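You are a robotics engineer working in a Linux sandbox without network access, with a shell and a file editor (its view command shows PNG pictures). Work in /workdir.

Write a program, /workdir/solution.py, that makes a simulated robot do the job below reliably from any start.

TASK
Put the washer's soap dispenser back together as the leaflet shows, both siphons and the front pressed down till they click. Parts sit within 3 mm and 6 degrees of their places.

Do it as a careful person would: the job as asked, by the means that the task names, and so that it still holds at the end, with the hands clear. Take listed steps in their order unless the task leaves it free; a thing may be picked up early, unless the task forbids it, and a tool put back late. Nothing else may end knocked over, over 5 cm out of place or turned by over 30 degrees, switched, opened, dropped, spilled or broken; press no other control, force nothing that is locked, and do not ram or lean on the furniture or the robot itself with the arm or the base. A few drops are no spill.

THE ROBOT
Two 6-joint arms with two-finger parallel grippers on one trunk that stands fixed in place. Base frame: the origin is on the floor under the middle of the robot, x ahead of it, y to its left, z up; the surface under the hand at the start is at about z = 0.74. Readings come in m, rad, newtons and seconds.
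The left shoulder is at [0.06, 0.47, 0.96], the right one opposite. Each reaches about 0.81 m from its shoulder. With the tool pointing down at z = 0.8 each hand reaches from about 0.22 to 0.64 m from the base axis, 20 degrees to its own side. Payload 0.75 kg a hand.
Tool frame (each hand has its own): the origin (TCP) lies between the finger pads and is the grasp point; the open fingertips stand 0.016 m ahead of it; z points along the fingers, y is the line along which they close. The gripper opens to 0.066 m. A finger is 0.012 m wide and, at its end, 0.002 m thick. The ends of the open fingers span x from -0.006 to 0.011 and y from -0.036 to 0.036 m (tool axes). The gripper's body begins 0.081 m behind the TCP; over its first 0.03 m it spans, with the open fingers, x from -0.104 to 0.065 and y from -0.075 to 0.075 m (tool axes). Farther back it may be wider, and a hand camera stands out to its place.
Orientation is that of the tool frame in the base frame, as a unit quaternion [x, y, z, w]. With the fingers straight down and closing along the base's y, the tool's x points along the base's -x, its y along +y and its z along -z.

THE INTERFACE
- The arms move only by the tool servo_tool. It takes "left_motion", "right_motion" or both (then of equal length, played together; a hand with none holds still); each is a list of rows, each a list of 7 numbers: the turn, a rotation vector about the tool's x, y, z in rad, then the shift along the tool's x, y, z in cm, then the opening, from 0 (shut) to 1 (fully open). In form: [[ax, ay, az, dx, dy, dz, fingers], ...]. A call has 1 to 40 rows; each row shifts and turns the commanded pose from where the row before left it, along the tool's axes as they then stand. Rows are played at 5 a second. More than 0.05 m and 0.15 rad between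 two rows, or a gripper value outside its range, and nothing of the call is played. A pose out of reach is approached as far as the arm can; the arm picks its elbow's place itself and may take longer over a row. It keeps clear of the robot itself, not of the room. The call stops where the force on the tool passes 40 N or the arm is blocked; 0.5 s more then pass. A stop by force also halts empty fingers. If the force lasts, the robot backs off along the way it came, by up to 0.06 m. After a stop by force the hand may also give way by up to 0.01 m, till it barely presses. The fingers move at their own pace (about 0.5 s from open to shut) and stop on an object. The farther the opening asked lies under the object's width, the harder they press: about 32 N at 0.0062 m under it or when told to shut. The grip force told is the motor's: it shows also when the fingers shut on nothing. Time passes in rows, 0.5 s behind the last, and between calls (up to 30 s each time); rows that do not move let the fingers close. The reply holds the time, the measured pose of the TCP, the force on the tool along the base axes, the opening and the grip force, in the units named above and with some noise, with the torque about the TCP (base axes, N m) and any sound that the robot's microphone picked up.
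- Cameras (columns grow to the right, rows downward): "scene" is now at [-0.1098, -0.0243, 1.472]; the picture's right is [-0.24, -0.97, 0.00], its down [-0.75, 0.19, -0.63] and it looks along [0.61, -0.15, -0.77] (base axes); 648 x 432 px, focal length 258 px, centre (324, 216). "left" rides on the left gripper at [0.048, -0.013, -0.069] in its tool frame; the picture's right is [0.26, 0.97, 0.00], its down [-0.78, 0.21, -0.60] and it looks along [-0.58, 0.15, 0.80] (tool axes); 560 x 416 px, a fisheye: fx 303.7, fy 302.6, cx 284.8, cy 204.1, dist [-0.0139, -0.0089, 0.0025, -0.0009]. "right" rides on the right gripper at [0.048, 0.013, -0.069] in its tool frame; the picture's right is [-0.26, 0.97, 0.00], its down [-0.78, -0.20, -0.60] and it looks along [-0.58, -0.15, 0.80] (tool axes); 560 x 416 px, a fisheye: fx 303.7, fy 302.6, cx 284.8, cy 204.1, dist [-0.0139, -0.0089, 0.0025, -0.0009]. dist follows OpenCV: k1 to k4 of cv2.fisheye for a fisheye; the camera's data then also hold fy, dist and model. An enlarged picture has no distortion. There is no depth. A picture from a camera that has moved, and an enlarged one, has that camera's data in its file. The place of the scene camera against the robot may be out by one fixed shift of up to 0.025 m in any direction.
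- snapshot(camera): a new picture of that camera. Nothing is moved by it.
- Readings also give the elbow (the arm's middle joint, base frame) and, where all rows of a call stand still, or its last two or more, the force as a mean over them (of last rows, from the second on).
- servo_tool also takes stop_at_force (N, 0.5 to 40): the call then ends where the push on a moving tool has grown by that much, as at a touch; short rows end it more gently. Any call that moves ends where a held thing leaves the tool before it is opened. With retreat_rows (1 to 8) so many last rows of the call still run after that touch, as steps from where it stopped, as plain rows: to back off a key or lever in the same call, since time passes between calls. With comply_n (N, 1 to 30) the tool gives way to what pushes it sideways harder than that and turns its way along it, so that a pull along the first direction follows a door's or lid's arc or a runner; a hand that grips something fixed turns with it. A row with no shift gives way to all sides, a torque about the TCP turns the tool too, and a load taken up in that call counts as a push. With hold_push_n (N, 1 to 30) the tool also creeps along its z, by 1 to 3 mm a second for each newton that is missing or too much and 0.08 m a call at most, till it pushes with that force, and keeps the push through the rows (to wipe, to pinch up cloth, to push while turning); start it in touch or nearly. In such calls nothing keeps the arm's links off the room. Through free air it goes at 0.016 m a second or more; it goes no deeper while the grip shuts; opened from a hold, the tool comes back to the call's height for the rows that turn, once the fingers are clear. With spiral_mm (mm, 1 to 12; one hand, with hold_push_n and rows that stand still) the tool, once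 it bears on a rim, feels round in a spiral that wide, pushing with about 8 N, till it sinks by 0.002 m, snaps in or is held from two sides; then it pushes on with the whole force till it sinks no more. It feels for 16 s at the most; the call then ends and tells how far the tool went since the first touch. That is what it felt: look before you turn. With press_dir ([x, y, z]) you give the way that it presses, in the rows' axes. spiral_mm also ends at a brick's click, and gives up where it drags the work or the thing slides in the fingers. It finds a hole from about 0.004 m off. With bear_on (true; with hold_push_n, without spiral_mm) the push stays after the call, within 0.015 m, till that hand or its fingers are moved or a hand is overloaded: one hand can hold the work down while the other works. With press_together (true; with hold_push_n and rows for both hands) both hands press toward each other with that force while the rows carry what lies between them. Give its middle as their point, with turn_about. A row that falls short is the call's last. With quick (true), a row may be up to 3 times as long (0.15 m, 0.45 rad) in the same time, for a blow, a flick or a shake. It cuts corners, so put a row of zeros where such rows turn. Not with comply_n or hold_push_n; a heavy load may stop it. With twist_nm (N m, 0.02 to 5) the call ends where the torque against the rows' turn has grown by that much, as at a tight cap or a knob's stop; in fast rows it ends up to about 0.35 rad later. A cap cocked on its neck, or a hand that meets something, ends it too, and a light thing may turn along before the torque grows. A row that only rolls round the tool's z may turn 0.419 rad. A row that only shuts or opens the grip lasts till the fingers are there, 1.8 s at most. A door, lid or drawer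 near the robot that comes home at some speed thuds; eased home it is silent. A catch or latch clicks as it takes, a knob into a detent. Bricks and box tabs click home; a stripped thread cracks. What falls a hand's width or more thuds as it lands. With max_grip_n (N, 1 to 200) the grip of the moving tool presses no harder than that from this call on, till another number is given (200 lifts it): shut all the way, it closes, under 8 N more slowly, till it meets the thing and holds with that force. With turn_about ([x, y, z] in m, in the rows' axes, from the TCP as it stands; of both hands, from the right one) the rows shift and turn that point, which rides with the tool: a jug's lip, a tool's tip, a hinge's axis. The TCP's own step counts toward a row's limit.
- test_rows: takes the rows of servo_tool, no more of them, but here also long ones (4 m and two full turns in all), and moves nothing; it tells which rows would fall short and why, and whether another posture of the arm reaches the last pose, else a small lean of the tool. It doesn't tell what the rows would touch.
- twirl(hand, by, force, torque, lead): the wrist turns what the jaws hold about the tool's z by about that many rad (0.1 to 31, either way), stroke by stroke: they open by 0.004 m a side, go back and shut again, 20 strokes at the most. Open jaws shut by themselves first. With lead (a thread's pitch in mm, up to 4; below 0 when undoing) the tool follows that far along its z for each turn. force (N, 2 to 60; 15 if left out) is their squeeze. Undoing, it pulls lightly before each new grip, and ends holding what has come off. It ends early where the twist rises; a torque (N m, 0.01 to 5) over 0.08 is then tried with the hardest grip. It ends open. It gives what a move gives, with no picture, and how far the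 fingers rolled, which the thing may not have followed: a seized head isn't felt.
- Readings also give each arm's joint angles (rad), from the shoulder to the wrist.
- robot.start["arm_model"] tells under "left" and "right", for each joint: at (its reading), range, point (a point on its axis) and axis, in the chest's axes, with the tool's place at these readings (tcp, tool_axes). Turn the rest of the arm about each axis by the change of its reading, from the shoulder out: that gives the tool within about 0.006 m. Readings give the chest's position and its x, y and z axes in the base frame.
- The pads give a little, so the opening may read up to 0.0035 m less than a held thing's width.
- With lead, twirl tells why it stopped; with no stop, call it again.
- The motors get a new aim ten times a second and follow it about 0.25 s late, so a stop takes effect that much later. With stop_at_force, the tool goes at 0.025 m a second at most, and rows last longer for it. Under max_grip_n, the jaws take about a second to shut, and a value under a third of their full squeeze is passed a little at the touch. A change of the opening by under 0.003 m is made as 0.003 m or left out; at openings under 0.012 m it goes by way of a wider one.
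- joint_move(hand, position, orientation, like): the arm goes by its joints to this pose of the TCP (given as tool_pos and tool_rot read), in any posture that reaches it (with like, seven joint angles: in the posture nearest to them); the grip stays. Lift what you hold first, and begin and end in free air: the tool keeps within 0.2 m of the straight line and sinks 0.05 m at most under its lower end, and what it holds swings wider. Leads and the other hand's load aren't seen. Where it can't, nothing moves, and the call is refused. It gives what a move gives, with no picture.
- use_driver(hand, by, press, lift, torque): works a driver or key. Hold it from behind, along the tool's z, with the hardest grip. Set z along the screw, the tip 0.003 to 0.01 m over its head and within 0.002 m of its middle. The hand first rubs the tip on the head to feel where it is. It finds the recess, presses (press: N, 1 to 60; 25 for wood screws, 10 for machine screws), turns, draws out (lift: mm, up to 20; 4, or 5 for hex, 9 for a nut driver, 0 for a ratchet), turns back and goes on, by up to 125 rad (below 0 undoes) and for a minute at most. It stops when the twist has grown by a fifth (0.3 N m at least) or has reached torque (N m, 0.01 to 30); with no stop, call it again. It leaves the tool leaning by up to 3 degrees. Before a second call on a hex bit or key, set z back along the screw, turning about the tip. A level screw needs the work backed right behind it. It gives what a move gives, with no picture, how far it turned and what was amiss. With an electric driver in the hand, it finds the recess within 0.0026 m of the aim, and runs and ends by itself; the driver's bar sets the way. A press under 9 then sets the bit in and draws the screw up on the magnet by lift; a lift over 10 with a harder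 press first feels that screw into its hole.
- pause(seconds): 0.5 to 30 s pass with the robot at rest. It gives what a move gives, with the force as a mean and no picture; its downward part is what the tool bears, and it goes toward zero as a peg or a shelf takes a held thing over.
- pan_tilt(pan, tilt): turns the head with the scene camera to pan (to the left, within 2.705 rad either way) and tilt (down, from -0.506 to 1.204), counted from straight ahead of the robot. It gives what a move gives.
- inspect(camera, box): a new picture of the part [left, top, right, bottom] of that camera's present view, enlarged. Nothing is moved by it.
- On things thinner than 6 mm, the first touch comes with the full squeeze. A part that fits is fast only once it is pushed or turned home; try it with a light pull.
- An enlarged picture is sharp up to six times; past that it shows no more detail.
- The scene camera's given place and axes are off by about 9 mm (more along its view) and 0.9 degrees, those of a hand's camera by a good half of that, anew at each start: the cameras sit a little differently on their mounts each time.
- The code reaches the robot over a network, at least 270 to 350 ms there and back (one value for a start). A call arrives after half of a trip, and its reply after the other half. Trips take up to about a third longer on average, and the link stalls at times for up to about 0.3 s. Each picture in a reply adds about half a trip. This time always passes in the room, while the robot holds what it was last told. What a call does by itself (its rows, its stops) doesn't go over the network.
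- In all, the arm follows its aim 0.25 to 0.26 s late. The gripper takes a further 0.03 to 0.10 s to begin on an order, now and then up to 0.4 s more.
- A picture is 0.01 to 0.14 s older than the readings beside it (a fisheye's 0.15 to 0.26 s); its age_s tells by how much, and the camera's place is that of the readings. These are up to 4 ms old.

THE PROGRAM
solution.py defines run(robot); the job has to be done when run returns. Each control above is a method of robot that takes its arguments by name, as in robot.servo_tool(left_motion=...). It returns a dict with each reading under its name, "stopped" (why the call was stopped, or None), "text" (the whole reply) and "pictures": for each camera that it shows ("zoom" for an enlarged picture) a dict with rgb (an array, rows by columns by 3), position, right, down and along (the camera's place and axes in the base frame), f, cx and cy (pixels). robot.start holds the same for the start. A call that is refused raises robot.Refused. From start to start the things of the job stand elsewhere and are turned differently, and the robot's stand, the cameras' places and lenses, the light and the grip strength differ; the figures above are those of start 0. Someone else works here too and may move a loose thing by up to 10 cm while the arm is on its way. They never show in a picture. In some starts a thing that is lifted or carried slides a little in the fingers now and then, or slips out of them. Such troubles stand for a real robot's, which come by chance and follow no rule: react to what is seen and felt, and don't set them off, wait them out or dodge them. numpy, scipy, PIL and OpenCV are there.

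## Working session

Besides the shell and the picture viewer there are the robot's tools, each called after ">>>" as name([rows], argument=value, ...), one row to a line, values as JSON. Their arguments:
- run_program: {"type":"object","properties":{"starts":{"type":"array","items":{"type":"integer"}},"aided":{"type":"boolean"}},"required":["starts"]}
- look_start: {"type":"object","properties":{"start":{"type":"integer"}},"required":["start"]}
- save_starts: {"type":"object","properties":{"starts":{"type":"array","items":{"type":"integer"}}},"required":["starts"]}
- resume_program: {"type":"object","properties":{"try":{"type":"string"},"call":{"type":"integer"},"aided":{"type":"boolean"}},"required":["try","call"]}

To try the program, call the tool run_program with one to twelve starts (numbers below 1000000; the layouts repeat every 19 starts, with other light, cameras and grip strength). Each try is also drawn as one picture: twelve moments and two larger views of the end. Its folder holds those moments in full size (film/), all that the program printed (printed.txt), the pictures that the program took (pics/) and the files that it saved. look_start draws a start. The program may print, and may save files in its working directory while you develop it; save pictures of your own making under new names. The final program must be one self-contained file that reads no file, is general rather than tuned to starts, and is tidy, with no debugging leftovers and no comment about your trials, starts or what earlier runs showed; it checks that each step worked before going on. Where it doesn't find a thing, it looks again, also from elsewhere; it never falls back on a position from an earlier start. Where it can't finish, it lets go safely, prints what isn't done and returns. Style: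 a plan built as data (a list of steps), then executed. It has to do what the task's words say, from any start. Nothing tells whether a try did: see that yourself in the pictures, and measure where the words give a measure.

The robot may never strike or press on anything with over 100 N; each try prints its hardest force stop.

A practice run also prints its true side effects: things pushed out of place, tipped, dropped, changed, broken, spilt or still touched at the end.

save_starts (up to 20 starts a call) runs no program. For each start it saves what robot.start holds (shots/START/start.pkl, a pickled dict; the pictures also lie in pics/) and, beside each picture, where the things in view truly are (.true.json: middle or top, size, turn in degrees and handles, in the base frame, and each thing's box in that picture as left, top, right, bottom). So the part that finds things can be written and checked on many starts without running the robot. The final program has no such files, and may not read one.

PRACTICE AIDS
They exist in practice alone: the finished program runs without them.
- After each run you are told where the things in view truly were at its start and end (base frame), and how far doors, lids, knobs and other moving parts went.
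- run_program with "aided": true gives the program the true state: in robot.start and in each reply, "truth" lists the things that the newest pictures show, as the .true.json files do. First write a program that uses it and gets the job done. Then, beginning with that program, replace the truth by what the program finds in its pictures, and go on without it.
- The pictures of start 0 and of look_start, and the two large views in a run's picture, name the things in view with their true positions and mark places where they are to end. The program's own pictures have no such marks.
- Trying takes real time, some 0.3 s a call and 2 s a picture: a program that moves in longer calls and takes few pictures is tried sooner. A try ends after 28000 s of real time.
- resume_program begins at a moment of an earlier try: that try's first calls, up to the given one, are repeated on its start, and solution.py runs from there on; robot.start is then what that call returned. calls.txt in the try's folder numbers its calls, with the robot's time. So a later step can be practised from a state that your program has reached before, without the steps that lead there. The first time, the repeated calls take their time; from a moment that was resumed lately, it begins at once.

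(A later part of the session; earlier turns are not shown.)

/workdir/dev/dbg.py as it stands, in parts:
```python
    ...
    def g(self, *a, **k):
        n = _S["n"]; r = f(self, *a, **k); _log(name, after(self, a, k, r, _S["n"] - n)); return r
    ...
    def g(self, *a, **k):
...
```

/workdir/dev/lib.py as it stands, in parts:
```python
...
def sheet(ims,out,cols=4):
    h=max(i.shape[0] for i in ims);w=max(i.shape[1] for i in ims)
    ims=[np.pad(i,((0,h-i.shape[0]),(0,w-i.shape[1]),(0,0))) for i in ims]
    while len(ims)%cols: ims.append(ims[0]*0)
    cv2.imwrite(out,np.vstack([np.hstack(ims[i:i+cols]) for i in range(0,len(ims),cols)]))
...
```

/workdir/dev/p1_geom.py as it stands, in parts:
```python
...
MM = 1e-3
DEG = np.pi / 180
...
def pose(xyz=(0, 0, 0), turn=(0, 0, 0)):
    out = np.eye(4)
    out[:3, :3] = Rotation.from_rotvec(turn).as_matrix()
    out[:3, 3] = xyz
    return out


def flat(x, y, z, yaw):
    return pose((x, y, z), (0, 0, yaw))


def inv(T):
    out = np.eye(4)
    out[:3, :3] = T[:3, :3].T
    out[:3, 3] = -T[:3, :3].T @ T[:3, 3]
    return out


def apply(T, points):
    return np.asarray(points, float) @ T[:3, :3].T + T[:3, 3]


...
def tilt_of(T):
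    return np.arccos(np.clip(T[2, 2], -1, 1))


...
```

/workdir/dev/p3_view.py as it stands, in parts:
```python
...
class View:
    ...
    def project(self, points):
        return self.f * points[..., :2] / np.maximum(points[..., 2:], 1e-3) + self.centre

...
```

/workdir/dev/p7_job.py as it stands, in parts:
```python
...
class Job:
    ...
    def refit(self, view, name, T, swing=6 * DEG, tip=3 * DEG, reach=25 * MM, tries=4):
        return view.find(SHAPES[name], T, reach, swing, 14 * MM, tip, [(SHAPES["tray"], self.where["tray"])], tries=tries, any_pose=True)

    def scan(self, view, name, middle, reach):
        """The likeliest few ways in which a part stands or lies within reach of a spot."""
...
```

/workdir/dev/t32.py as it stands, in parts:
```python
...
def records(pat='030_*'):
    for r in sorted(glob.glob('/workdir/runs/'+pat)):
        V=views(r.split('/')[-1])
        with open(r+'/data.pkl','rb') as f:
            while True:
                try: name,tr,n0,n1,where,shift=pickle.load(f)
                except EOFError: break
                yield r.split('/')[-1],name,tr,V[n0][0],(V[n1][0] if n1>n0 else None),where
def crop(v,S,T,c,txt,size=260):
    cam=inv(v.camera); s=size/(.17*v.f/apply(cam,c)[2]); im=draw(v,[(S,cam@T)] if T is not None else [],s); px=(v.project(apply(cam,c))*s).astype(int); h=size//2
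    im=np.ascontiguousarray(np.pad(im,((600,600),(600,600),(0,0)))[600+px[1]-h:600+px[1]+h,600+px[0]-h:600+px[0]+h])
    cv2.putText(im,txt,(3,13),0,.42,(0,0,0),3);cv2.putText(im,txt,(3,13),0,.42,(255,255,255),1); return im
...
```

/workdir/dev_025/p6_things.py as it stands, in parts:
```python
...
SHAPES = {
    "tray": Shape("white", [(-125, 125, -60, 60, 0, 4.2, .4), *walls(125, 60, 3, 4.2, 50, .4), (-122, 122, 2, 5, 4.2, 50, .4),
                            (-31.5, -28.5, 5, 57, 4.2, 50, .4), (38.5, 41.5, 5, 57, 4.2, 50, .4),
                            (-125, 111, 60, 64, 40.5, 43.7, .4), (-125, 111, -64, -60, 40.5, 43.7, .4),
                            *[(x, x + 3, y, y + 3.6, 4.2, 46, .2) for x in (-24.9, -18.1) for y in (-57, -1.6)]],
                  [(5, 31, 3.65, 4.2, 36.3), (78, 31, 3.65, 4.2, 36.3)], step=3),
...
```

View /tmp/a.jpg

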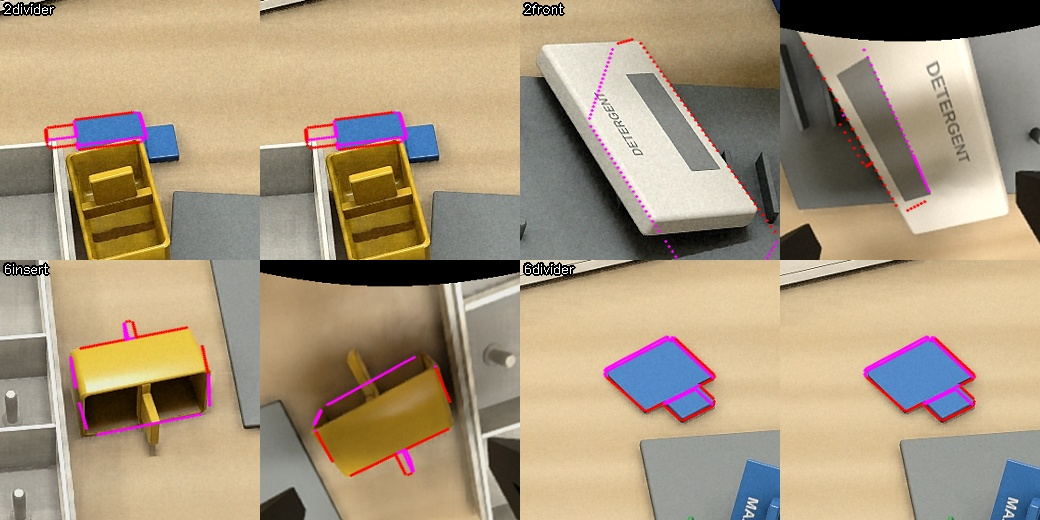

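```bash
cd /workdir/dev; cat > t36.py <<'E'
from t32 import *
ims=[]
for run,name,tr,head,hand,where in records('030_start6'):
    job=object.__new__(Job); job.where=where; job.seated=[]; S=SHAPES[name]; c=np.array(tr['centre'])
    if name=='front':
        for v in (head,hand):
            T=job.scan(v,name,c[:2],.05)[0].T; y,z=np.meshgrid(np.arange(-80,80,.25),np.arange(0,80,.25)); P=np.dstack([0*y+13,y,z])*MM
            im=cv2.remap(v.rgb,v.project(apply(inv(v.camera)@T,P)).astype('f4'),None,cv2.INTER_LINEAR).mean(2)
            for sgn,(zs) in enumerate((slice(60,130),slice(190,260))):
                prof=im[zs].mean(0); g=np.gradient(cv2.GaussianBlur(prof[None],(0,0),2)[0])[60:-60]; print('y',g.argmin()/4-65,g.argmax()/4-65,g.min())
            prof=im[:,250:400].mean(1); g=np.gradient(cv2.GaussianBlur(prof[None],(0,0),2)[0])[30:-30]; print('z',(g.argmin()+30)/4,(g.argmax()+30)/4)
            ims.append(cv2.cvtColor(np.clip(im[::-1],0,255).astype('u1'),cv2.COLOR_GRAY2BGR))
    if name=='insert':
        T=job.scan(hand,name,c[:2],.05)[0].T; m=apply(T,S.middle); T=pose(c)@flat(0,0,0,np.pi)@pose(-m)@T
        for v in (head,hand):
            F=job.refit(v,name,T); print(F.quality,F.merit,tilt_of(F.T)/DEG); ims.append(crop(v,S,F.T,c,'',500))
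sheet(ims,'/tmp/a.jpg',2)
E
python3 t36.py
```

```text
0.6601262780753767 2.5879953257721278 95.832104365278
0.7581266139295807 3.2118521825844644 87.11697011552246
y -44.5 45.25 -15.304268
y -8.75 23.5 -5.0433884
z 9.5 31.75
y -45.25 45.0 -9.915634
y -28.75 23.0 -3.7192307
z 9.5 31.5
```

View /tmp/a.jpg

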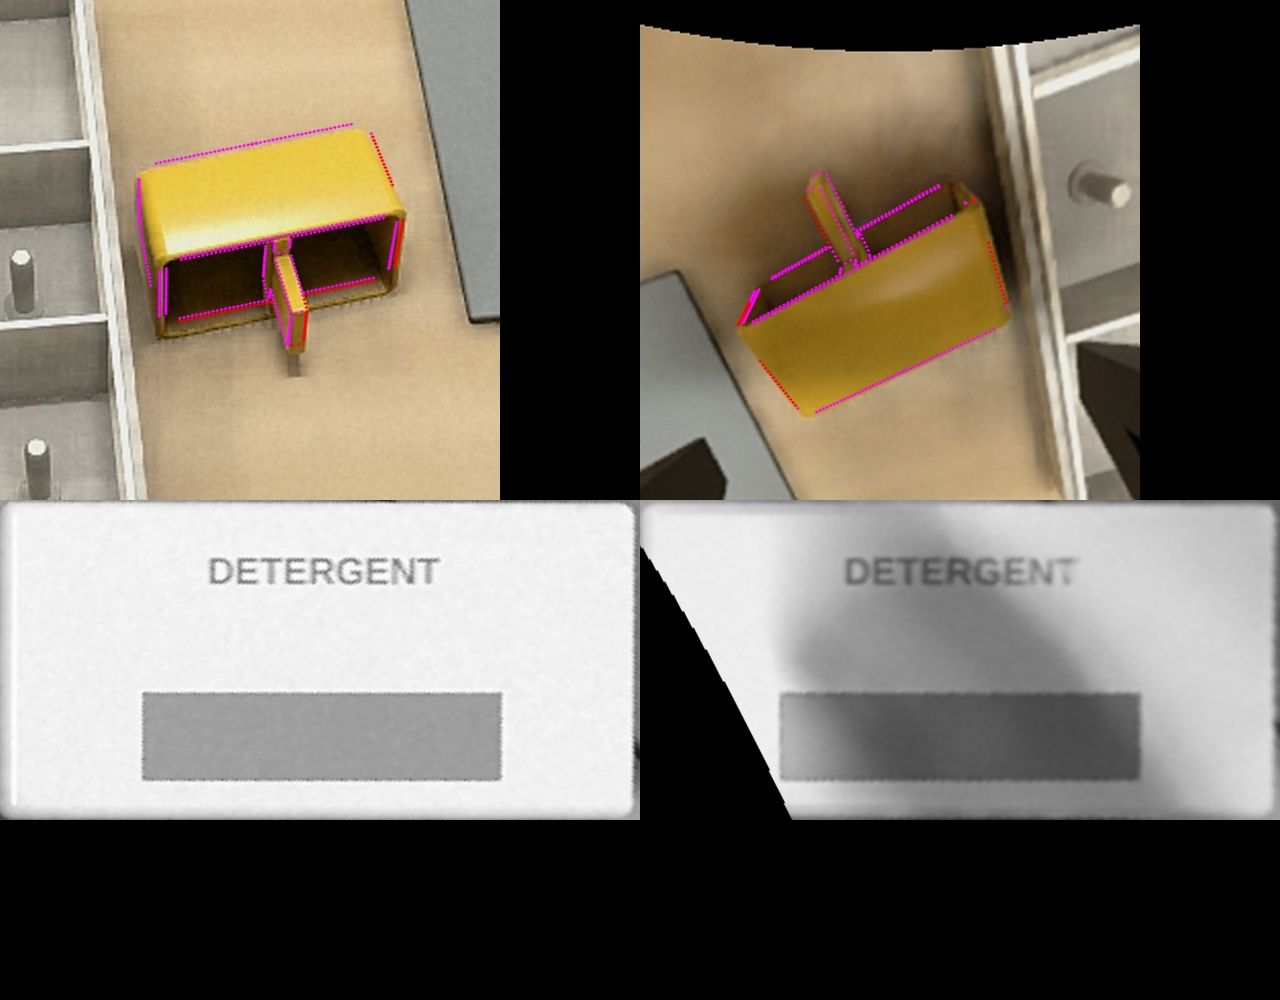

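```bash
cd /workdir/dev; ls; wc -l p*.py; cat mk.py
```

```text
bundle.py
dbg.py
lg.sh
lib.py
mk.py
old_p7_v1.txt
p1_geom.py
p2_shape.py
p3_view.py
p4_chain.py
p5_arm.py
p6_things.py
p7_job.py
sh.py
sm.py
t1.py
t10.py
t11.py
t12.py
t13.py
t14.py
t15.py
t16.py
t17.py
t18.py
t19.py
t2.py
t20.py
t21.py
t22.py
t23.py
t24.py
t25.py
t26.py
t27.py
t28.py
t29.py
t3.py
t30.py
t31.py
t32.py
t33.py
t34.py
t35.py
t36.py
t3m.py
t4.py
t5.py
t6.py
t7.py
t8.py
t9.py
x_collect.py
x_peek.py
   75 p1_geom.py
  147 p2_shape.py
  239 p3_view.py
   37 p4_chain.py
  261 p5_arm.py
   30 p6_things.py
  658 p7_job.py
 1447 total
"""mk.py [final | RUN CALL]: builds solution.py"""
import sys,glob,pickle,base64,zlib,os,re
D=os.path.dirname(os.path.abspath(__file__))
src=''.join(open(f).read() for f in sorted(glob.glob(D+'/p[0-9]_*.py')))
a=[x for x in sys.argv[1:] if x[0]!='+']; extra=[x[1:] for x in sys.argv[1:] if x[0]=='+']
if a[:1]!=['final']:
    res=''
    if a:
        st=pickle.load(open(f'{D}/../runs/{a[0]}/start.pkl','rb'))
        res=base64.b64encode(zlib.compress(pickle.dumps((st,int(a[1]),pickle.load(open(f'{D}/../runs/{a[0]}/state{int(a[1]):03d}.pkl','rb')))))).decode()
    src+=open(D+'/dbg.py').read()+'_RESUME = %r\n'%res
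    for x in extra: src+=open(f'{D}/x_{x}.py').read() if '=' not in x else x+'\n'
compile(src,'s','exec'); open(D+'/../solution.py','w').write(src)
```

```bash
cd /workdir/dev; cat p1*.py p2*.py
```

```text
import collections
import functools
import itertools

import cv2
import numpy as np
from scipy.spatial.transform import Rotation

MM = 1e-3
DEG = np.pi / 180
DOWN = np.diag([-1., 1, -1, 1])     # the tool with its fingers straight down


# ---------------------------------------------------------------- poses (4 x 4)

def pose(xyz=(0, 0, 0), turn=(0, 0, 0)):
    out = np.eye(4)
    out[:3, :3] = Rotation.from_rotvec(turn).as_matrix()
    out[:3, 3] = xyz
    return out


def flat(x, y, z, yaw):
    return pose((x, y, z), (0, 0, yaw))


def inv(T):
    out = np.eye(4)
    out[:3, :3] = T[:3, :3].T
    out[:3, 3] = -T[:3, :3].T @ T[:3, 3]
    return out


def apply(T, points):
    return np.asarray(points, float) @ T[:3, :3].T + T[:3, 3]


def rotvec(R):
    return Rotation.from_matrix(R[:3, :3]).as_rotvec()


def gap(A, B):
    """Shift and turn that take pose A to pose B, along the axes they are given in."""
    return np.r_[B[:3, 3] - A[:3, 3], rotvec(B[:3, :3] @ A[:3, :3].T)]


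def nudge(T, d):
    """Pose T shifted by d[:3] and turned about its own origin by d[3:]."""
    turn = Rotation.from_rotvec(d[3:] if len(d) > 3 else (0, 0, 0)) * Rotation.from_matrix(T[:3, :3])
    return pose(T[:3, 3] + d[:3], turn.as_rotvec())


def lifted(T, dz):
    return nudge(T, np.array([0, 0, dz]))


def aligned(old, new):
    """The turn that takes the directions old to the directions new."""
    return pose(turn=Rotation.align_vectors(new, old)[0].as_rotvec())


def yaw_of(T):
    return np.arctan2(T[1, 0] - T[0, 1], T[0, 0] + T[1, 1])


def tilt_of(T):
    return np.arccos(np.clip(T[2, 2], -1, 1))


def wrap(angle):
    return (angle + np.pi) % (2 * np.pi) - np.pi


def unit(v):
    return v / (np.linalg.norm(v, axis=-1, keepdims=True) + 1e-12)


# ---------------------------------------------------------------- shapes

class Shape:
    """A rigid thing made of boxes and upright rods (mm), with points along its edges.

    A box is (x0, x1, y0, y1, z0, z1, edge radius, or 0 where it shows no edges), a rod (x, y, radius, z0, z1).
    A tub has rounded corners, and a first box that narrows by the draft towards its foot.
    """

    def __init__(self, colour, boxes, rods=(), step=2.0, least=2, corner=0.0, draft=0.0):
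        self.colour = colour
        boxes = np.array(boxes, float) * MM
        self.rods = np.array(rods, float).reshape(-1, 5) * MM
        cores = [(x - .7 * r, x + .7 * r, y - .7 * r, y + .7 * r, z0, z1) for x, y, r, z0, z1 in self.rods]
        solids = np.vstack([boxes[:, :6], np.reshape(cores, (-1, 6))])
        self.low, self.high = solids[:, 0::2], solids[:, 1::2]
        self.bounds = np.array([self.low.min(0), self.high.max(0)])
        self.middle = self.bounds.mean(0)
        self.corners = np.array([c for box in zip(self.low, self.high) for c in itertools.product(*zip(*box))])
        rows = []
        for box in boxes[boxes[:, 6] > 0]:
            rows += self._box_edges(box, step * MM, least, corner * MM)
        for x, y, r, z0, z1 in self.rods:
            for z in np.arange(z0 + 3 * MM, z1 - 3 * MM, step * MM):
                for side in (1, -1):
                    rows.append([x, y, z, 0, 0, 1, side, 0, 0, 0, 0, 0, r, 2])
        rows = np.array(rows)
        self.point, self.tangent, self.face_a, self.face_b = (rows[:, i:i + 3] for i in (0, 3, 6, 9))
        self.radius, self.kind = rows[:, 12], rows[:, 13]
        self.narrowing = np.sign(self.point) * [1, 1, 0] * draft * MM * np.maximum(0, 1 - self.point[:, 2:] / boxes[0, 5])

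    def _box_edges(self, box, step, least, corner):
        """Rows of point, tangent, two face normals, radius and kind (0 ridge, 1 groove)."""
        low, high, radius, eye, rows = box[0:6:2], box[1:6:2], box[6], np.eye(3), []
        for k, sa, sb in itertools.product(range(3), (-1, 1), (-1, 1)):
            i, j = (k + 1) % 3, (k + 2) % 3
            span = high[k] - low[k] - 2 * radius
            if span < 2 * MM:
                continue
            count = max(least if span > 5 * MM else 2, int(span / step))
            points = np.tile(np.where(sa * eye[i] + sb * eye[j] > 0, high, low), (count, 1))
            points[:, k] = low[k] + radius + span * (np.arange(count) + .5) / count
            a, b = sa * eye[i], sb * eye[j]
            both, only_a, only_b = (self.holds(points + 0.2 * MM * d) for d in (a + b, a - b, b - a))
            rounded = (self.bounds[1] - self.middle - np.abs(points - self.middle))[:, :2].max(1) < corner - 1e-6
            r = corner if k == 2 and rounded.all() else radius
            for p, ab, oa, ob in zip(*(v[~rounded | (k == 2)] for v in (points, both, only_a, only_b))):
                if not (ab or oa or ob):
                    rows.append([*(p - r * (a + b)), *eye[k], *a, *b, r, 0])
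                elif ab and oa != ob:
                    rows.append([*p, *eye[k], *(-a if oa else a), *(b if oa else -b), 0, 1])
        return rows

    def holds(self, points, margin=0.0):
        p = points[:, None]
        return ((p > self.low - margin) & (p < self.high + margin)).all(2).any(1)

    def meets(self, other, at, margin=0.0):
        """Whether another shape, at that pose in this one's frame, comes within the margin."""
        return any(a.holds(apply(T, np.vstack([b.point, b.corners])), margin).any() for a, b, T in ((self, other, at), (other, self, inv(at))))

    def bottom(self, T):
        return apply(T, self.corners)[:, 2].min()

    def blocks(self, points, eye, margin=0.0):
        """Whether the thing lies between each point and the eye."""
        ray = (eye - points)[:, None]
        ray = np.where(np.abs(ray) < 1e-9, 1e-9, ray)
        t0, t1 = (self.low - margin - points[:, None]) / ray, (self.high + margin - points[:, None]) / ray
        enter, leave = np.minimum(t0, t1).max(2), np.maximum(t0, t1).min(2)
        return ((enter < leave) & (leave > 0) & (enter < 1)).any(1)

    def edges(self, eye, every=1):
        """Edge points seen from the eye: place, tangent, a direction to one side, and which side is the thing's."""
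        p, t, a, b, r, kind = (v[::every] for v in (self.point, self.tangent, self.face_a, self.face_b, self.radius, self.kind))
        sight = unit(eye - p)
        glossy = (kind == 0) & (np.maximum((sight * a).sum(1), (sight * b).sum(1)) < .2)
        sight = unit(sight - t * (sight * t).sum(1, keepdims=True))
        across = np.cross(t, sight)
        facing_a, facing_b = (sight * a).sum(1), (sight * b).sum(1)
        outline = (kind == 2) | (kind == 0) & ((facing_a > 0) != (facing_b > 0))
        crease = (kind < 2) & (facing_a > .08) & (facing_b > .08) & (r < 2 * MM)
        side = np.where(kind == 2, a[:, 0], np.sign((across * (a + b)).sum(1)))
        out = np.where(outline[:, None], across * side[:, None], unit(a + b))
        place = p + r[:, None] * out
        probe = np.where((kind == 0)[:, None], p + (r[:, None] + .1 * MM) * (a + b), place + .2 * MM * out)
        keep = np.flatnonzero(outline | crease)
        keep = keep[~self.blocks(probe[keep], eye)]
        inward = np.where(outline[:, None], -out, np.where((a[:, 2] > b[:, 2])[:, None], -b, -a))
        if self.colour == "white":
            top = np.maximum(a[:, 2] * (facing_a > .1), b[:, 2] * (facing_b > .1)) > .5
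            signed = (top & (kind == 0))[keep]
        elif self.colour == "grey":
            signed = np.zeros(len(keep), bool)
        else:
            behind = probe[keep] + 3 * (probe[keep] - eye)
            signed = (outline & ~glossy & (p[:, 2] > 5 * MM))[keep] & ~self.blocks(behind, probe[keep] + .3 * MM * out[keep])
        return (place - self.narrowing[::every])[keep], t[keep], inward[keep], signed


class Fingers:
    """The two wedge-shaped fingers at an opening, in the tool's frame."""

    colour = "black"
    middle = np.zeros(3)
    TIP = np.array([-1.3, 8.3, -.2, 1.8]) * MM       # x from, x to, y from, y to at the very end
    ROOT = np.array([-14.4, 15.4, 3.5, 18]) * MM     # the same, 36 mm farther back

    def __init__(self, width):
        self.width = width

    def ring(self, side, z, grow=0.0):
        """The four corners of a finger's cross-section."""
        x0, x1, y0, y1 = self.TIP + (self.ROOT - self.TIP) * (16 * MM - z) / (36 * MM) + grow * np.array([-1, 1, -1, 1])
        return np.array([[x, side * (self.width / 2 + y), z] for x, y in ((x0, y0), (x1, y0), (x1, y1), (x0, y1))])

    def hulls(self, grow):
        return [np.vstack([self.ring(side, 16 * MM + grow, grow), self.ring(side, -20 * MM, grow),
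                           self.ring(side, -50 * MM, grow + 2 * MM)]) for side in (1, -1)]

    def edges(self, eye, every=1):
        rows = []
        for side in (1, -1):
            tip, root = self.ring(side, 16 * MM), self.ring(side, -12 * MM)
            corners = np.vstack([tip, root])
            for a, b in [(tip[k], end[j]) for k in range(4) for end, j in ((root, k), (tip, k - 1))]:
                normal = unit(np.cross(b - a, eye - a))
                heights = (corners - a) @ normal
                if heights.min() > -1e-6 or heights.max() < 1e-6:
                    count = int(np.linalg.norm(b - a) / (.6 * MM))
                    for s in (np.arange(1, count - 1) + .5) / count:
                        rows.append([*(a + s * (b - a)), *unit(b - a), *(normal * np.sign(heights.mean()))])
        rows = np.array(rows)[::every]
        return rows[:, :3], rows[:, 3:6], rows[:, 6:], np.ones(len(rows), bool)


@functools.lru_cache(None)
def gripper(opening):
    """The room that a hand needs: its fingers as stairs of boxes, then its camera, body and wrist with some to spare."""
    boxes = [(25, 77, -42, 42, -70, -48, .1), (-114, 77, -85, 85, -125, -70, .1), (-55, 55, -55, 55, -230, -125, .1)]
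    steps = np.array([16, 13, 9, 3, -6, -20, -42, -70]) * MM
    for side, (front, back) in itertools.product((1, -1), zip(steps, steps[1:])):
        corners = np.vstack([Fingers(opening).ring(side, z) for z in (front, back)]) / MM
        boxes.append((*np.c_[corners.min(0), corners.max(0)].ravel(), .1))
    return Shape("black", boxes, step=5)
```

```bash
cd /workdir/dev; cat p3*.py p4*.py p6*.py
```

```text
# ---------------------------------------------------------------- pictures

LEAST_TINT = {"yellow": .65, "green": .2, "blue": .2}

# A fitted pose, the share of the shape's edge points that lie on edges, and a score to choose between fits by.
Fit = collections.namedtuple("Fit", "T quality merit")


def tint(rgb, colour):
    """How strongly each pixel has the colour, on a scale on which a clear edge is a step of about 0.3."""
    r, g, b = np.moveaxis(np.log(rgb + 12), -1, 0)
    if colour == "white":
        return 1.5 * b
    if colour == "black":
        return -.1 * (r + g + b)
    if colour == "yellow":
        return .5 * (r + g) - b
    if colour == "green":
        return g - .7 * r - .3 * b
    return .7 * (b - r)


class View:
    """An enlarged (undistorted) picture, with the camera's pose as it was read."""

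    def __init__(self, picture):
        self.rgb = np.asarray(picture["rgb"], np.float32)
        self.f, self.centre = picture["f"], np.array([picture["cx"], picture["cy"]]) - .5
        self.size = np.array(self.rgb.shape[1::-1])
        self.camera = camera_pose(picture)
        self.hidden = (self.rgb.max(2) == 0).astype(np.uint8)
        self._layers = {}

    def project(self, points):
        return self.f * points[..., :2] / np.maximum(points[..., 2:], 1e-3) + self.centre

    def layers(self, colour, blur):
        """Tint, brightness and blueness, smoothed."""
        if (colour, blur) not in self._layers:
            rgb = cv2.GaussianBlur(self.rgb, (0, 0), blur)
            self._layers[colour, blur] = np.dstack([tint(rgb, colour), np.log(rgb.mean(2) + 12), 2.5 * tint(rgb, "blue")])
        return self._layers[colour, blur]

    def cover(self, points, grow=0):
        """Leave out the part of the picture that the points (camera frame) span, grown by so many pixels."""
        outline = cv2.convexHull(np.rint(self.project(points)).astype(np.int32))
        cv2.fillConvexPoly(self.hidden, outline, 1)
        cv2.polylines(self.hidden, [outline], True, 1, 2 * grow + 1)
        self._layers = {}

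    def free(self, pixels, margin):
        """Whether each pixel is in the picture and not behind the fingers."""
        if "room" not in self._layers:
            room = np.pad(1 - self.hidden[1:-1, 1:-1], 1)
            self._layers["room"] = cv2.distanceTransform(room, cv2.DIST_L2, 3)
        u, v = np.clip(np.rint(pixels), 0, self.size - 1).astype(int).T
        return self._layers["room"][v, u] > margin

    def patches(self, colour):
        """A number for each patch of a colour, pixel by pixel, and the patches' middles, the largest first."""
        if (colour, "patches") not in self._layers:
            mask = (self.layers(colour, 2)[..., 0] > LEAST_TINT[colour] + .1) & (self.hidden == 0)
            _, numbers, stats, middles = cv2.connectedComponentsWithStats(cv2.morphologyEx(mask.astype(np.uint8), cv2.MORPH_OPEN, np.ones((5, 5))))
            self._layers[colour, "patches"] = numbers, middles[1:][np.argsort(-stats[1:, cv2.CC_STAT_AREA])]
        return self._layers[colour, "patches"]

    def likeness(self, shape, T, others):
        """A score that compares quite different poses (camera frame): by the edges that are there or missing, and by
        how well a coloured thing fills its patch."""
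        seen, inside = self.evidence(shape, T, others, 1.2), np.zeros_like(self.hidden)
        if seen is None or len(seen[0]) < 12:
            return -1
        for box in self.project(apply(T, shape.corners)).reshape(-1, 8, 2):
            cv2.fillConvexPoly(inside, cv2.convexHull(np.rint(box).astype(np.int32)), 1)
        inside = (inside > 0) & (self.hidden == 0)
        place, _, signed, tinted, strength, where = seen
        hit = tinted * (strength * np.exp(-.5 * (where / 1.2) ** 2)).max(1)
        _, cell, crowd = np.unique(np.rint(self.project(place) / 3) @ [1, 1j], return_inverse=True, return_counts=True)
        score = np.average(hit, weights=np.where(signed, 1, .3)) + .75 * ((hit - .3) / crowd[cell]).sum() / np.sqrt(inside.sum() + 1)
        if shape.colour in LEAST_TINT:
            numbers = self.patches(shape.colour)[0]
            patch = np.isin(numbers, numbers[inside]) & (numbers > 0)
            score += 2 * (inside & patch).sum() / max(1, (inside | patch).sum())
        return score

    def spot(self, pixel, height):
        """The point at that height that shows at the pixel."""
        eye, ray = self.camera[:3, 3], self.camera[:3, :3] @ np.append((pixel - self.centre) / self.f, 1)
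        return eye + ray * (height - eye[2]) / ray[2]

    def edges(self, shape, T, others=(), every=1, margin=3):
        """The shape's edge points in view at pose T (camera frame): place, pixel, normal and whether it has a sign."""
        place, tangent, inward, signed = shape.edges(inv(T)[:3, 3], every)
        place, tangent, inward = apply(T, place), tangent @ T[:3, :3].T, inward @ T[:3, :3].T
        pixel = self.project(place)
        along = self.project(place + MM * tangent) - pixel
        normal = unit(along) @ [[0, 1], [-1, 0]]
        normal *= np.where(((self.project(place + MM * inward) - pixel) * normal).sum(1) < 0, -1, 1)[:, None]
        keep = (place[:, 2] > .02) & (np.linalg.norm(along, axis=1) * place[:, 2] > .25 * MM * self.f)
        if margin is not None:
            keep &= self.free(pixel, margin)
        for other, at in others:
            back = inv(at)
            keep[keep] = ~other.blocks(apply(back, place[keep]), back[:3, 3], .5 * MM)
        return place[keep], pixel[keep], normal[keep], signed[keep]

    def evidence(self, shape, T, others, blur, every=1):
        """For each edge point of the shape in view: its place, normal and weight, whether it has the shape's
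        colour, and the strength (0 to 1) and offsets of the picture's edges along the normal."""
        place, pixel, normal, signed = self.edges(shape, T, others, every, 2 * blur + 1)
        if len(place) < 3:
            return None
        offsets, tangent, total = np.arange(-9, 10) * blur * .8, normal @ [[0, -1], [1, 0]], 0
        for slide in (-2.5 * blur, 0, 2.5 * blur):
            at = (pixel + slide * tangent)[:, None] + offsets[:, None] * normal[:, None]
            total = total + cv2.remap(self.layers(shape.colour, blur), at.astype(np.float32), None, cv2.INTER_LINEAR,
                                      borderMode=cv2.BORDER_REPLICATE) / 3
        inside = total[:, 12, 0]
        tinted = np.where(signed, inside, np.percentile(inside, 70)) > LEAST_TINT.get(shape.colour, -np.inf)
        slope = total[:, 2:] - total[:, :-2]
        rise = np.where(signed[:, None], slope[..., 0], np.hypot(slope[..., 1], slope[..., 2]))
        left, mid, right = rise[:, :-2], rise[:, 1:-1], rise[:, 2:]
        peak = (mid > left) & (mid >= right) & (mid > 0)
        where = offsets[2:-2] + .4 * blur * np.where(peak, (left - right) / np.minimum(left - 2 * mid + right, -1e-9), 0)
        return place, normal, signed, tinted, peak * mid ** 2 / (mid ** 2 + np.where(signed, .08, .05)[:, None] ** 2), where

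    def jacobian(self, place, normal, origin):
        """How far each edge point moves along its normal, for a shift and a turn about the origin."""
        slope = np.c_[normal, -(normal * place[:, :2]).sum(1) / place[:, 2]] * self.f / place[:, 2:]
        return np.c_[slope, np.cross(place - origin, slope)]

    def fit(self, shape, start, belief, others=(), blurs=(3, 2, 1.2, 1.2), riders=()):
        """Move the shape from its start pose onto the picture's edges. Belief is an information matrix about the
        start; others may hide the shape, and riders are fixed to it."""
        T = start
        for blur in blurs:
            group = [(shape, T)] + [(rider, T @ seat) for rider, seat in riders]
            seen = [self.evidence(*group[k], [*others, *group[:k], *group[k + 1:]], blur, 2 if k else 1) for k in range(len(group))]
            if seen[0] is None or len(seen[0][0]) < 12:
                return Fit(start, 0, -np.inf)
            place, normal, signed, tinted, strength, where = map(np.concatenate, zip(*filter(None, seen)))
            J, so_far, d = self.jacobian(place, normal, T[:3, 3]), gap(start, T), np.zeros(6)
            for width in blur * np.array([2.5, 2, 1.5, 1.1, .8, .6, .6]):
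                w = strength * np.exp(-.5 * ((where - (J @ d)[:, None]) / width) ** 2)
                w *= np.where(signed, 1, .5)[:, None] / (w.sum(1, keepdims=True) + .25) / (3 * width) ** 2
                known = J.T @ (J * w.sum(1)[:, None])
                d = np.linalg.solve(known + belief, J.T @ (w * where).sum(1) - belief @ so_far)
            T = nudge(T, d)
        hit = tinted * (strength * np.exp(-.5 * ((where - (J @ d)[:, None]) / blur) ** 2)).max(1)
        own, whole = (np.average(hit[:n], weights=np.where(signed, 1, .3)[:n]) for n in (len(seen[0][0]), len(hit)))
        return Fit(T, own, (whole - .2) * np.sqrt(len(hit)))

    def find(self, shape, guess, reach, swing, rise=6 * MM, tip=2 * DEG, others=(), riders=(), tries=4, any_pose=False):
        """The best fit within reach (m) and swing (rad, about the vertical) of a guessed pose, whose height and
        tilt are known to about rise and tip. With any_pose its merit is its likeness. All poses are in the base frame."""
        back, eye, middle = inv(self.camera), self.camera[:3, 3], apply(guess, shape.middle)
        others = [(other, back @ T) for other, T in others]
        depth = max(apply(back, middle)[2], .05)
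        radius = min(np.linalg.norm(shape.bounds[1] - shape.middle) * self.f / depth, 300)
        cell = 2 * int(np.clip(radius / 40 + .5, 1, 4))
        yaws = np.linspace(-swing, swing, 2 * int(swing * radius / (2.5 * cell) + .5) + 1) if swing * radius > 1.25 * cell else [0]
        count = int(reach / min(.08 * depth + .01, 28 * cell * depth / self.f)) + 1
        spots = reach * (2 * np.arange(count) + 1 - count) / count
        heights = [-rise, 0, rise] if rise * radius > 3 * cell * depth else [0]
        guesses = [back @ nudge(guess, np.array([x, y, z, 0, 0, yaw])) for x in spots for y in spots for z in heights for yaw in yaws]
        starts = []
        for T in self.search(shape, guesses, 1.15 * reach / count, others, 12 * tries, cell):
            T = self.camera @ T
            ray = apply(T, shape.middle) - eye
            height = np.clip(eye[2] + ray[2], middle[2] + heights[0], middle[2] + heights[-1])
            T = nudge(T, ray * np.clip((height - eye[2]) / ray[2] - 1, -.2, .2))
            apart = [np.linalg.norm(apply(T, shape.bounds) - apply(S, shape.bounds), axis=1).max() for S in starts]
            if len(starts) < tries and min(apart, default=1) * self.f / depth > 1.5 * cell:
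                starts.append(T)
        axes = np.kron(np.eye(2), self.camera[:3, :3])
        belief = axes.T @ np.diag(np.array([20 * MM, 20 * MM, rise, tip, tip, 8 * DEG]) ** -2.) @ axes
        blurs = {2: (2, 1.2, 1.2), 4: (3, 2, 1.2, 1.2)}.get(cell, (4, 3, 2, 1.2, 1.2))
        trials = [(guess, (2, 1.2, 1.2))] * (cell > 2) + [(T, blurs) for T in [guess] + starts]
        fits = [self.fit(shape, back @ T, belief, others, blurs, riders) for T, blurs in trials]
        best = max((fit._replace(merit=self.likeness(shape, fit.T, others)) if any_pose else fit for fit in fits), key=lambda fit: fit.merit)
        return best._replace(T=self.camera @ best.T)

    def search(self, shape, guesses, reach, others=(), keep=3, cell=4):
        """The best few of the guessed poses, each slid across the picture by up to reach (m)."""
        maps, pad = self._edge_maps(shape.colour, cell)
        found = []
        for T in guesses:
            place, pixel, normal, signed = self.edges(shape, T, others, every=3, margin=None)
            middle = apply(T, shape.middle)
            n = int(min(pad // 2, reach * self.f / max(middle[2], .02) / cell + 1))
            spot = np.rint((pixel + .5) / cell - .5).astype(int) + pad
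            inside = ((spot >= n) & (spot < np.array(maps.shape[:0:-1]) - n)).all(1)
            if inside.sum() < 8:
                continue
            turn = np.rint(np.arctan2(normal[:, 1], normal[:, 0]) / (np.pi / 8)).astype(int)
            score = np.zeros((2 * n + 1, 2 * n + 1), np.float32)
            for (u, v), layer in zip(spot[inside], np.where(signed, turn % 16, 16 + turn % 8)[inside]):
                score += maps[layer, v - n:v + n + 1, u - n:u + n + 1]
            score /= np.sqrt(inside.sum())
            for _ in range(2):
                v, u = np.unravel_index(score.argmax(), score.shape)
                shift = np.array([u - n, v - n, 0]) * cell * middle[2] / self.f
                found.append((score[v, u], nudge(T, shift)))
                score[max(v - 2, 0):v + 3, max(u - 2, 0):u + 3] = -np.inf
        found.sort(key=lambda item: -item[0])
        return [T for _, T in found[:keep]]

    def _edge_maps(self, colour, cell):
        """Coarse maps of edge strength: 16 signed directions of the tint, 8 unsigned ones of the brightness."""
        if (colour, "maps", cell) not in self._layers:
            layers = self.layers(colour, .5 * cell)
            dx, dy = (cv2.Sobel(layers, cv2.CV_32F, *order)[::2, ::2] * cell / 10 for order in ((1, 0), (0, 1)))
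            size, angle = np.hypot(dx, dy), np.arctan2(dy, dx)
            bluer = size[..., 2] > size[..., 1]
            size[bluer, 1], angle[bluer, 1] = size[bluer, 2], angle[bluer, 2]
            hidden = cv2.dilate(self.hidden, np.ones((2 * cell + 1,) * 2, np.uint8))[::2, ::2] > 0
            maps, pad = [], 64
            for k in range(24):
                layer, period, scale, weight = (0, 1, .08, 1) if k < 16 else (1, 2, .05, .3)
                aligned = np.exp(-(wrap(period * (angle[..., layer] - k % 16 * np.pi / 8)) / period / .4) ** 2)
                strength = aligned * size[..., layer] ** 2 / (size[..., layer] ** 2 + scale ** 2)
                strength = weight * np.where(hidden, 0, strength - .15).astype(np.float32)
                maps.append(np.pad(cv2.resize(strength, tuple(self.size // cell), interpolation=cv2.INTER_AREA), pad))
            self._layers[colour, "maps", cell] = np.array(maps), pad
        return self._layers[colour, "maps", cell]


def spread(shift, turn):
    """The information matrix of a pose known to about that shift and turn."""
    return np.diag(np.r_[np.ones(3) / shift, np.ones(3) / turn] ** 2)


def camera_pose(picture):
    T = np.eye(4)
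    T[:3, :3] = Rotation.from_matrix(np.column_stack([picture[k] for k in ("right", "down", "along")])).as_matrix()
    T[:3, 3] = picture["position"]
    return T


# ---------------------------------------------------------------- arm kinematics

class Chain:
    """Forward and inverse kinematics of one arm, over the six joints that move."""

    def __init__(self, model, chest):
        self.used = [i for i, (low, high) in enumerate(model["range"]) if high > low]
        self.zero, self.limits, points, axes = (np.array(model[k])[self.used] for k in ("at", "range", "point", "axis"))
        self.points, self.axes = apply(chest, points), unit(axes @ chest[:3, :3].T)
        self.tool = chest @ pose(model["tcp"], Rotation.from_matrix(np.transpose(model["tool_axes"])).as_rotvec())
        self.shoulder = self.points[1]

    def forward(self, q):
        """The tool's pose and its Jacobian (shift of the TCP, then turn)."""
        turns = Rotation.from_rotvec(self.axes * (q - self.zero)[:, None]).as_matrix()
        R, shift, points, axes = np.eye(3), np.zeros(3), [], []
        for turn, point, axis in zip(turns, self.points, self.axes):
            points.append(R @ point + shift)
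            axes.append(R @ axis)
            R = R @ turn
            shift = points[-1] - R @ point
        T = np.eye(4)
        T[:3, :3], T[:3, 3] = R @ self.tool[:3, :3], R @ self.tool[:3, 3] + shift
        return T, np.vstack([np.cross(axes, T[:3, 3] - points).T, np.transpose(axes)])

    def inverse(self, T, q):
        """The joint angles near q that reach T, or None."""
        for _ in range(40):
            now, J = self.forward(q)
            miss = gap(now, T)
            if np.abs(miss).max() < 1e-5:
                return q
            step = J.T @ np.linalg.solve(J @ J.T + 1e-6 * np.eye(6), miss)
            q = q + step * min(1, .3 / np.abs(step).max())
        return None


# ---------------------------------------------------------------- the dispenser (sizes in mm, z = 0 at each thing's foot)

def walls(a, b, thick, z0, z1, radius):
    """Four walls round a rectangle with half sides a and b."""
    return [(-a, a, b - thick, b, z0, z1, radius), (-a, a, -b, thick - b, z0, z1, radius),
            (-a, thick - a, thick - b, b - thick, z0, z1, radius), (a - thick, a, thick - b, b - thick, z0, z1, radius)]


def siphon(colour, half_length):
    return Shape(colour, [(-half_length, half_length, -24, 24, 34.7, 37, .4), (-13.8, 13.8, -3, 3, 37, 56, .9)],
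                 [(0, 0, 7, 0, 34.7)], step=1.5)


SHAPES = {
    "tray": Shape("white", [(-125, 125, -60, 60, 0, 4.2, .4), *walls(125, 60, 3, 4.2, 50, .4), (-122, 122, 2, 5, 4.2, 50, .4),
                            (-31.5, -28.5, 5, 57, 4.2, 50, .4), (38.5, 41.5, 5, 57, 4.2, 50, .4),
                            (-125, 111, 60, 64, 40.5, 43.7, .4), (-125, 111, -64, -60, 40.5, 43.7, .4),
                            *[(x, x + 3, y, y + 3.6, 4.2, 46, .2) for x in (-24.9, -18.1) for y in (-57, -1.6)]],
                  [(5, 31, 3.65, 4.2, 36.3), (78, 31, 3.65, 4.2, 36.3)], step=3),
    "board": Shape("grey", [(-180, 180, -90, 90, 0, 6, .5)], step=4),
    "insert": Shape("yellow", [(-43.5, 43.5, -24.5, 24.5, 0, 30, 3), *walls(43.5, 24.5, 2.7, 30, 37, 0), *walls(43.5, 24.5, 2.7, 37, 40, .9),
                               (-3, 3, -21.8, 21.8, 30.5, 40, .8), (-3, 3, -12.8, 12.8, 40, 64, .9)], step=1.5, corner=6.5, draft=1.7),
    "bleach siphon": siphon("green", 24),
    "softener siphon": siphon("blue", 31),
    "divider": Shape("blue", [(-1.6, 1.6, -26.5, 26.5, 0, 2.5, .5), (-1.6, 1.6, -29, 29, 2.5, 44.4, .5), (-3, 3, -13.8, 13.8, 44.4, 64, .9)], step=1.5),
    "front": Shape("white", [(-5, 13, -80, 80, 0, 80, 3.2), *[(-13, -5, y - 13.2, y + 13.2, 50.5, 53.7, .4) for y in (-43.1, 43.1)],
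                            *[(-13, -10.4, y - 13.2, y + 13.2, 27.6, 50.5, .4) for y in (-43.1, 43.1)]], step=4, least=6),
}
```

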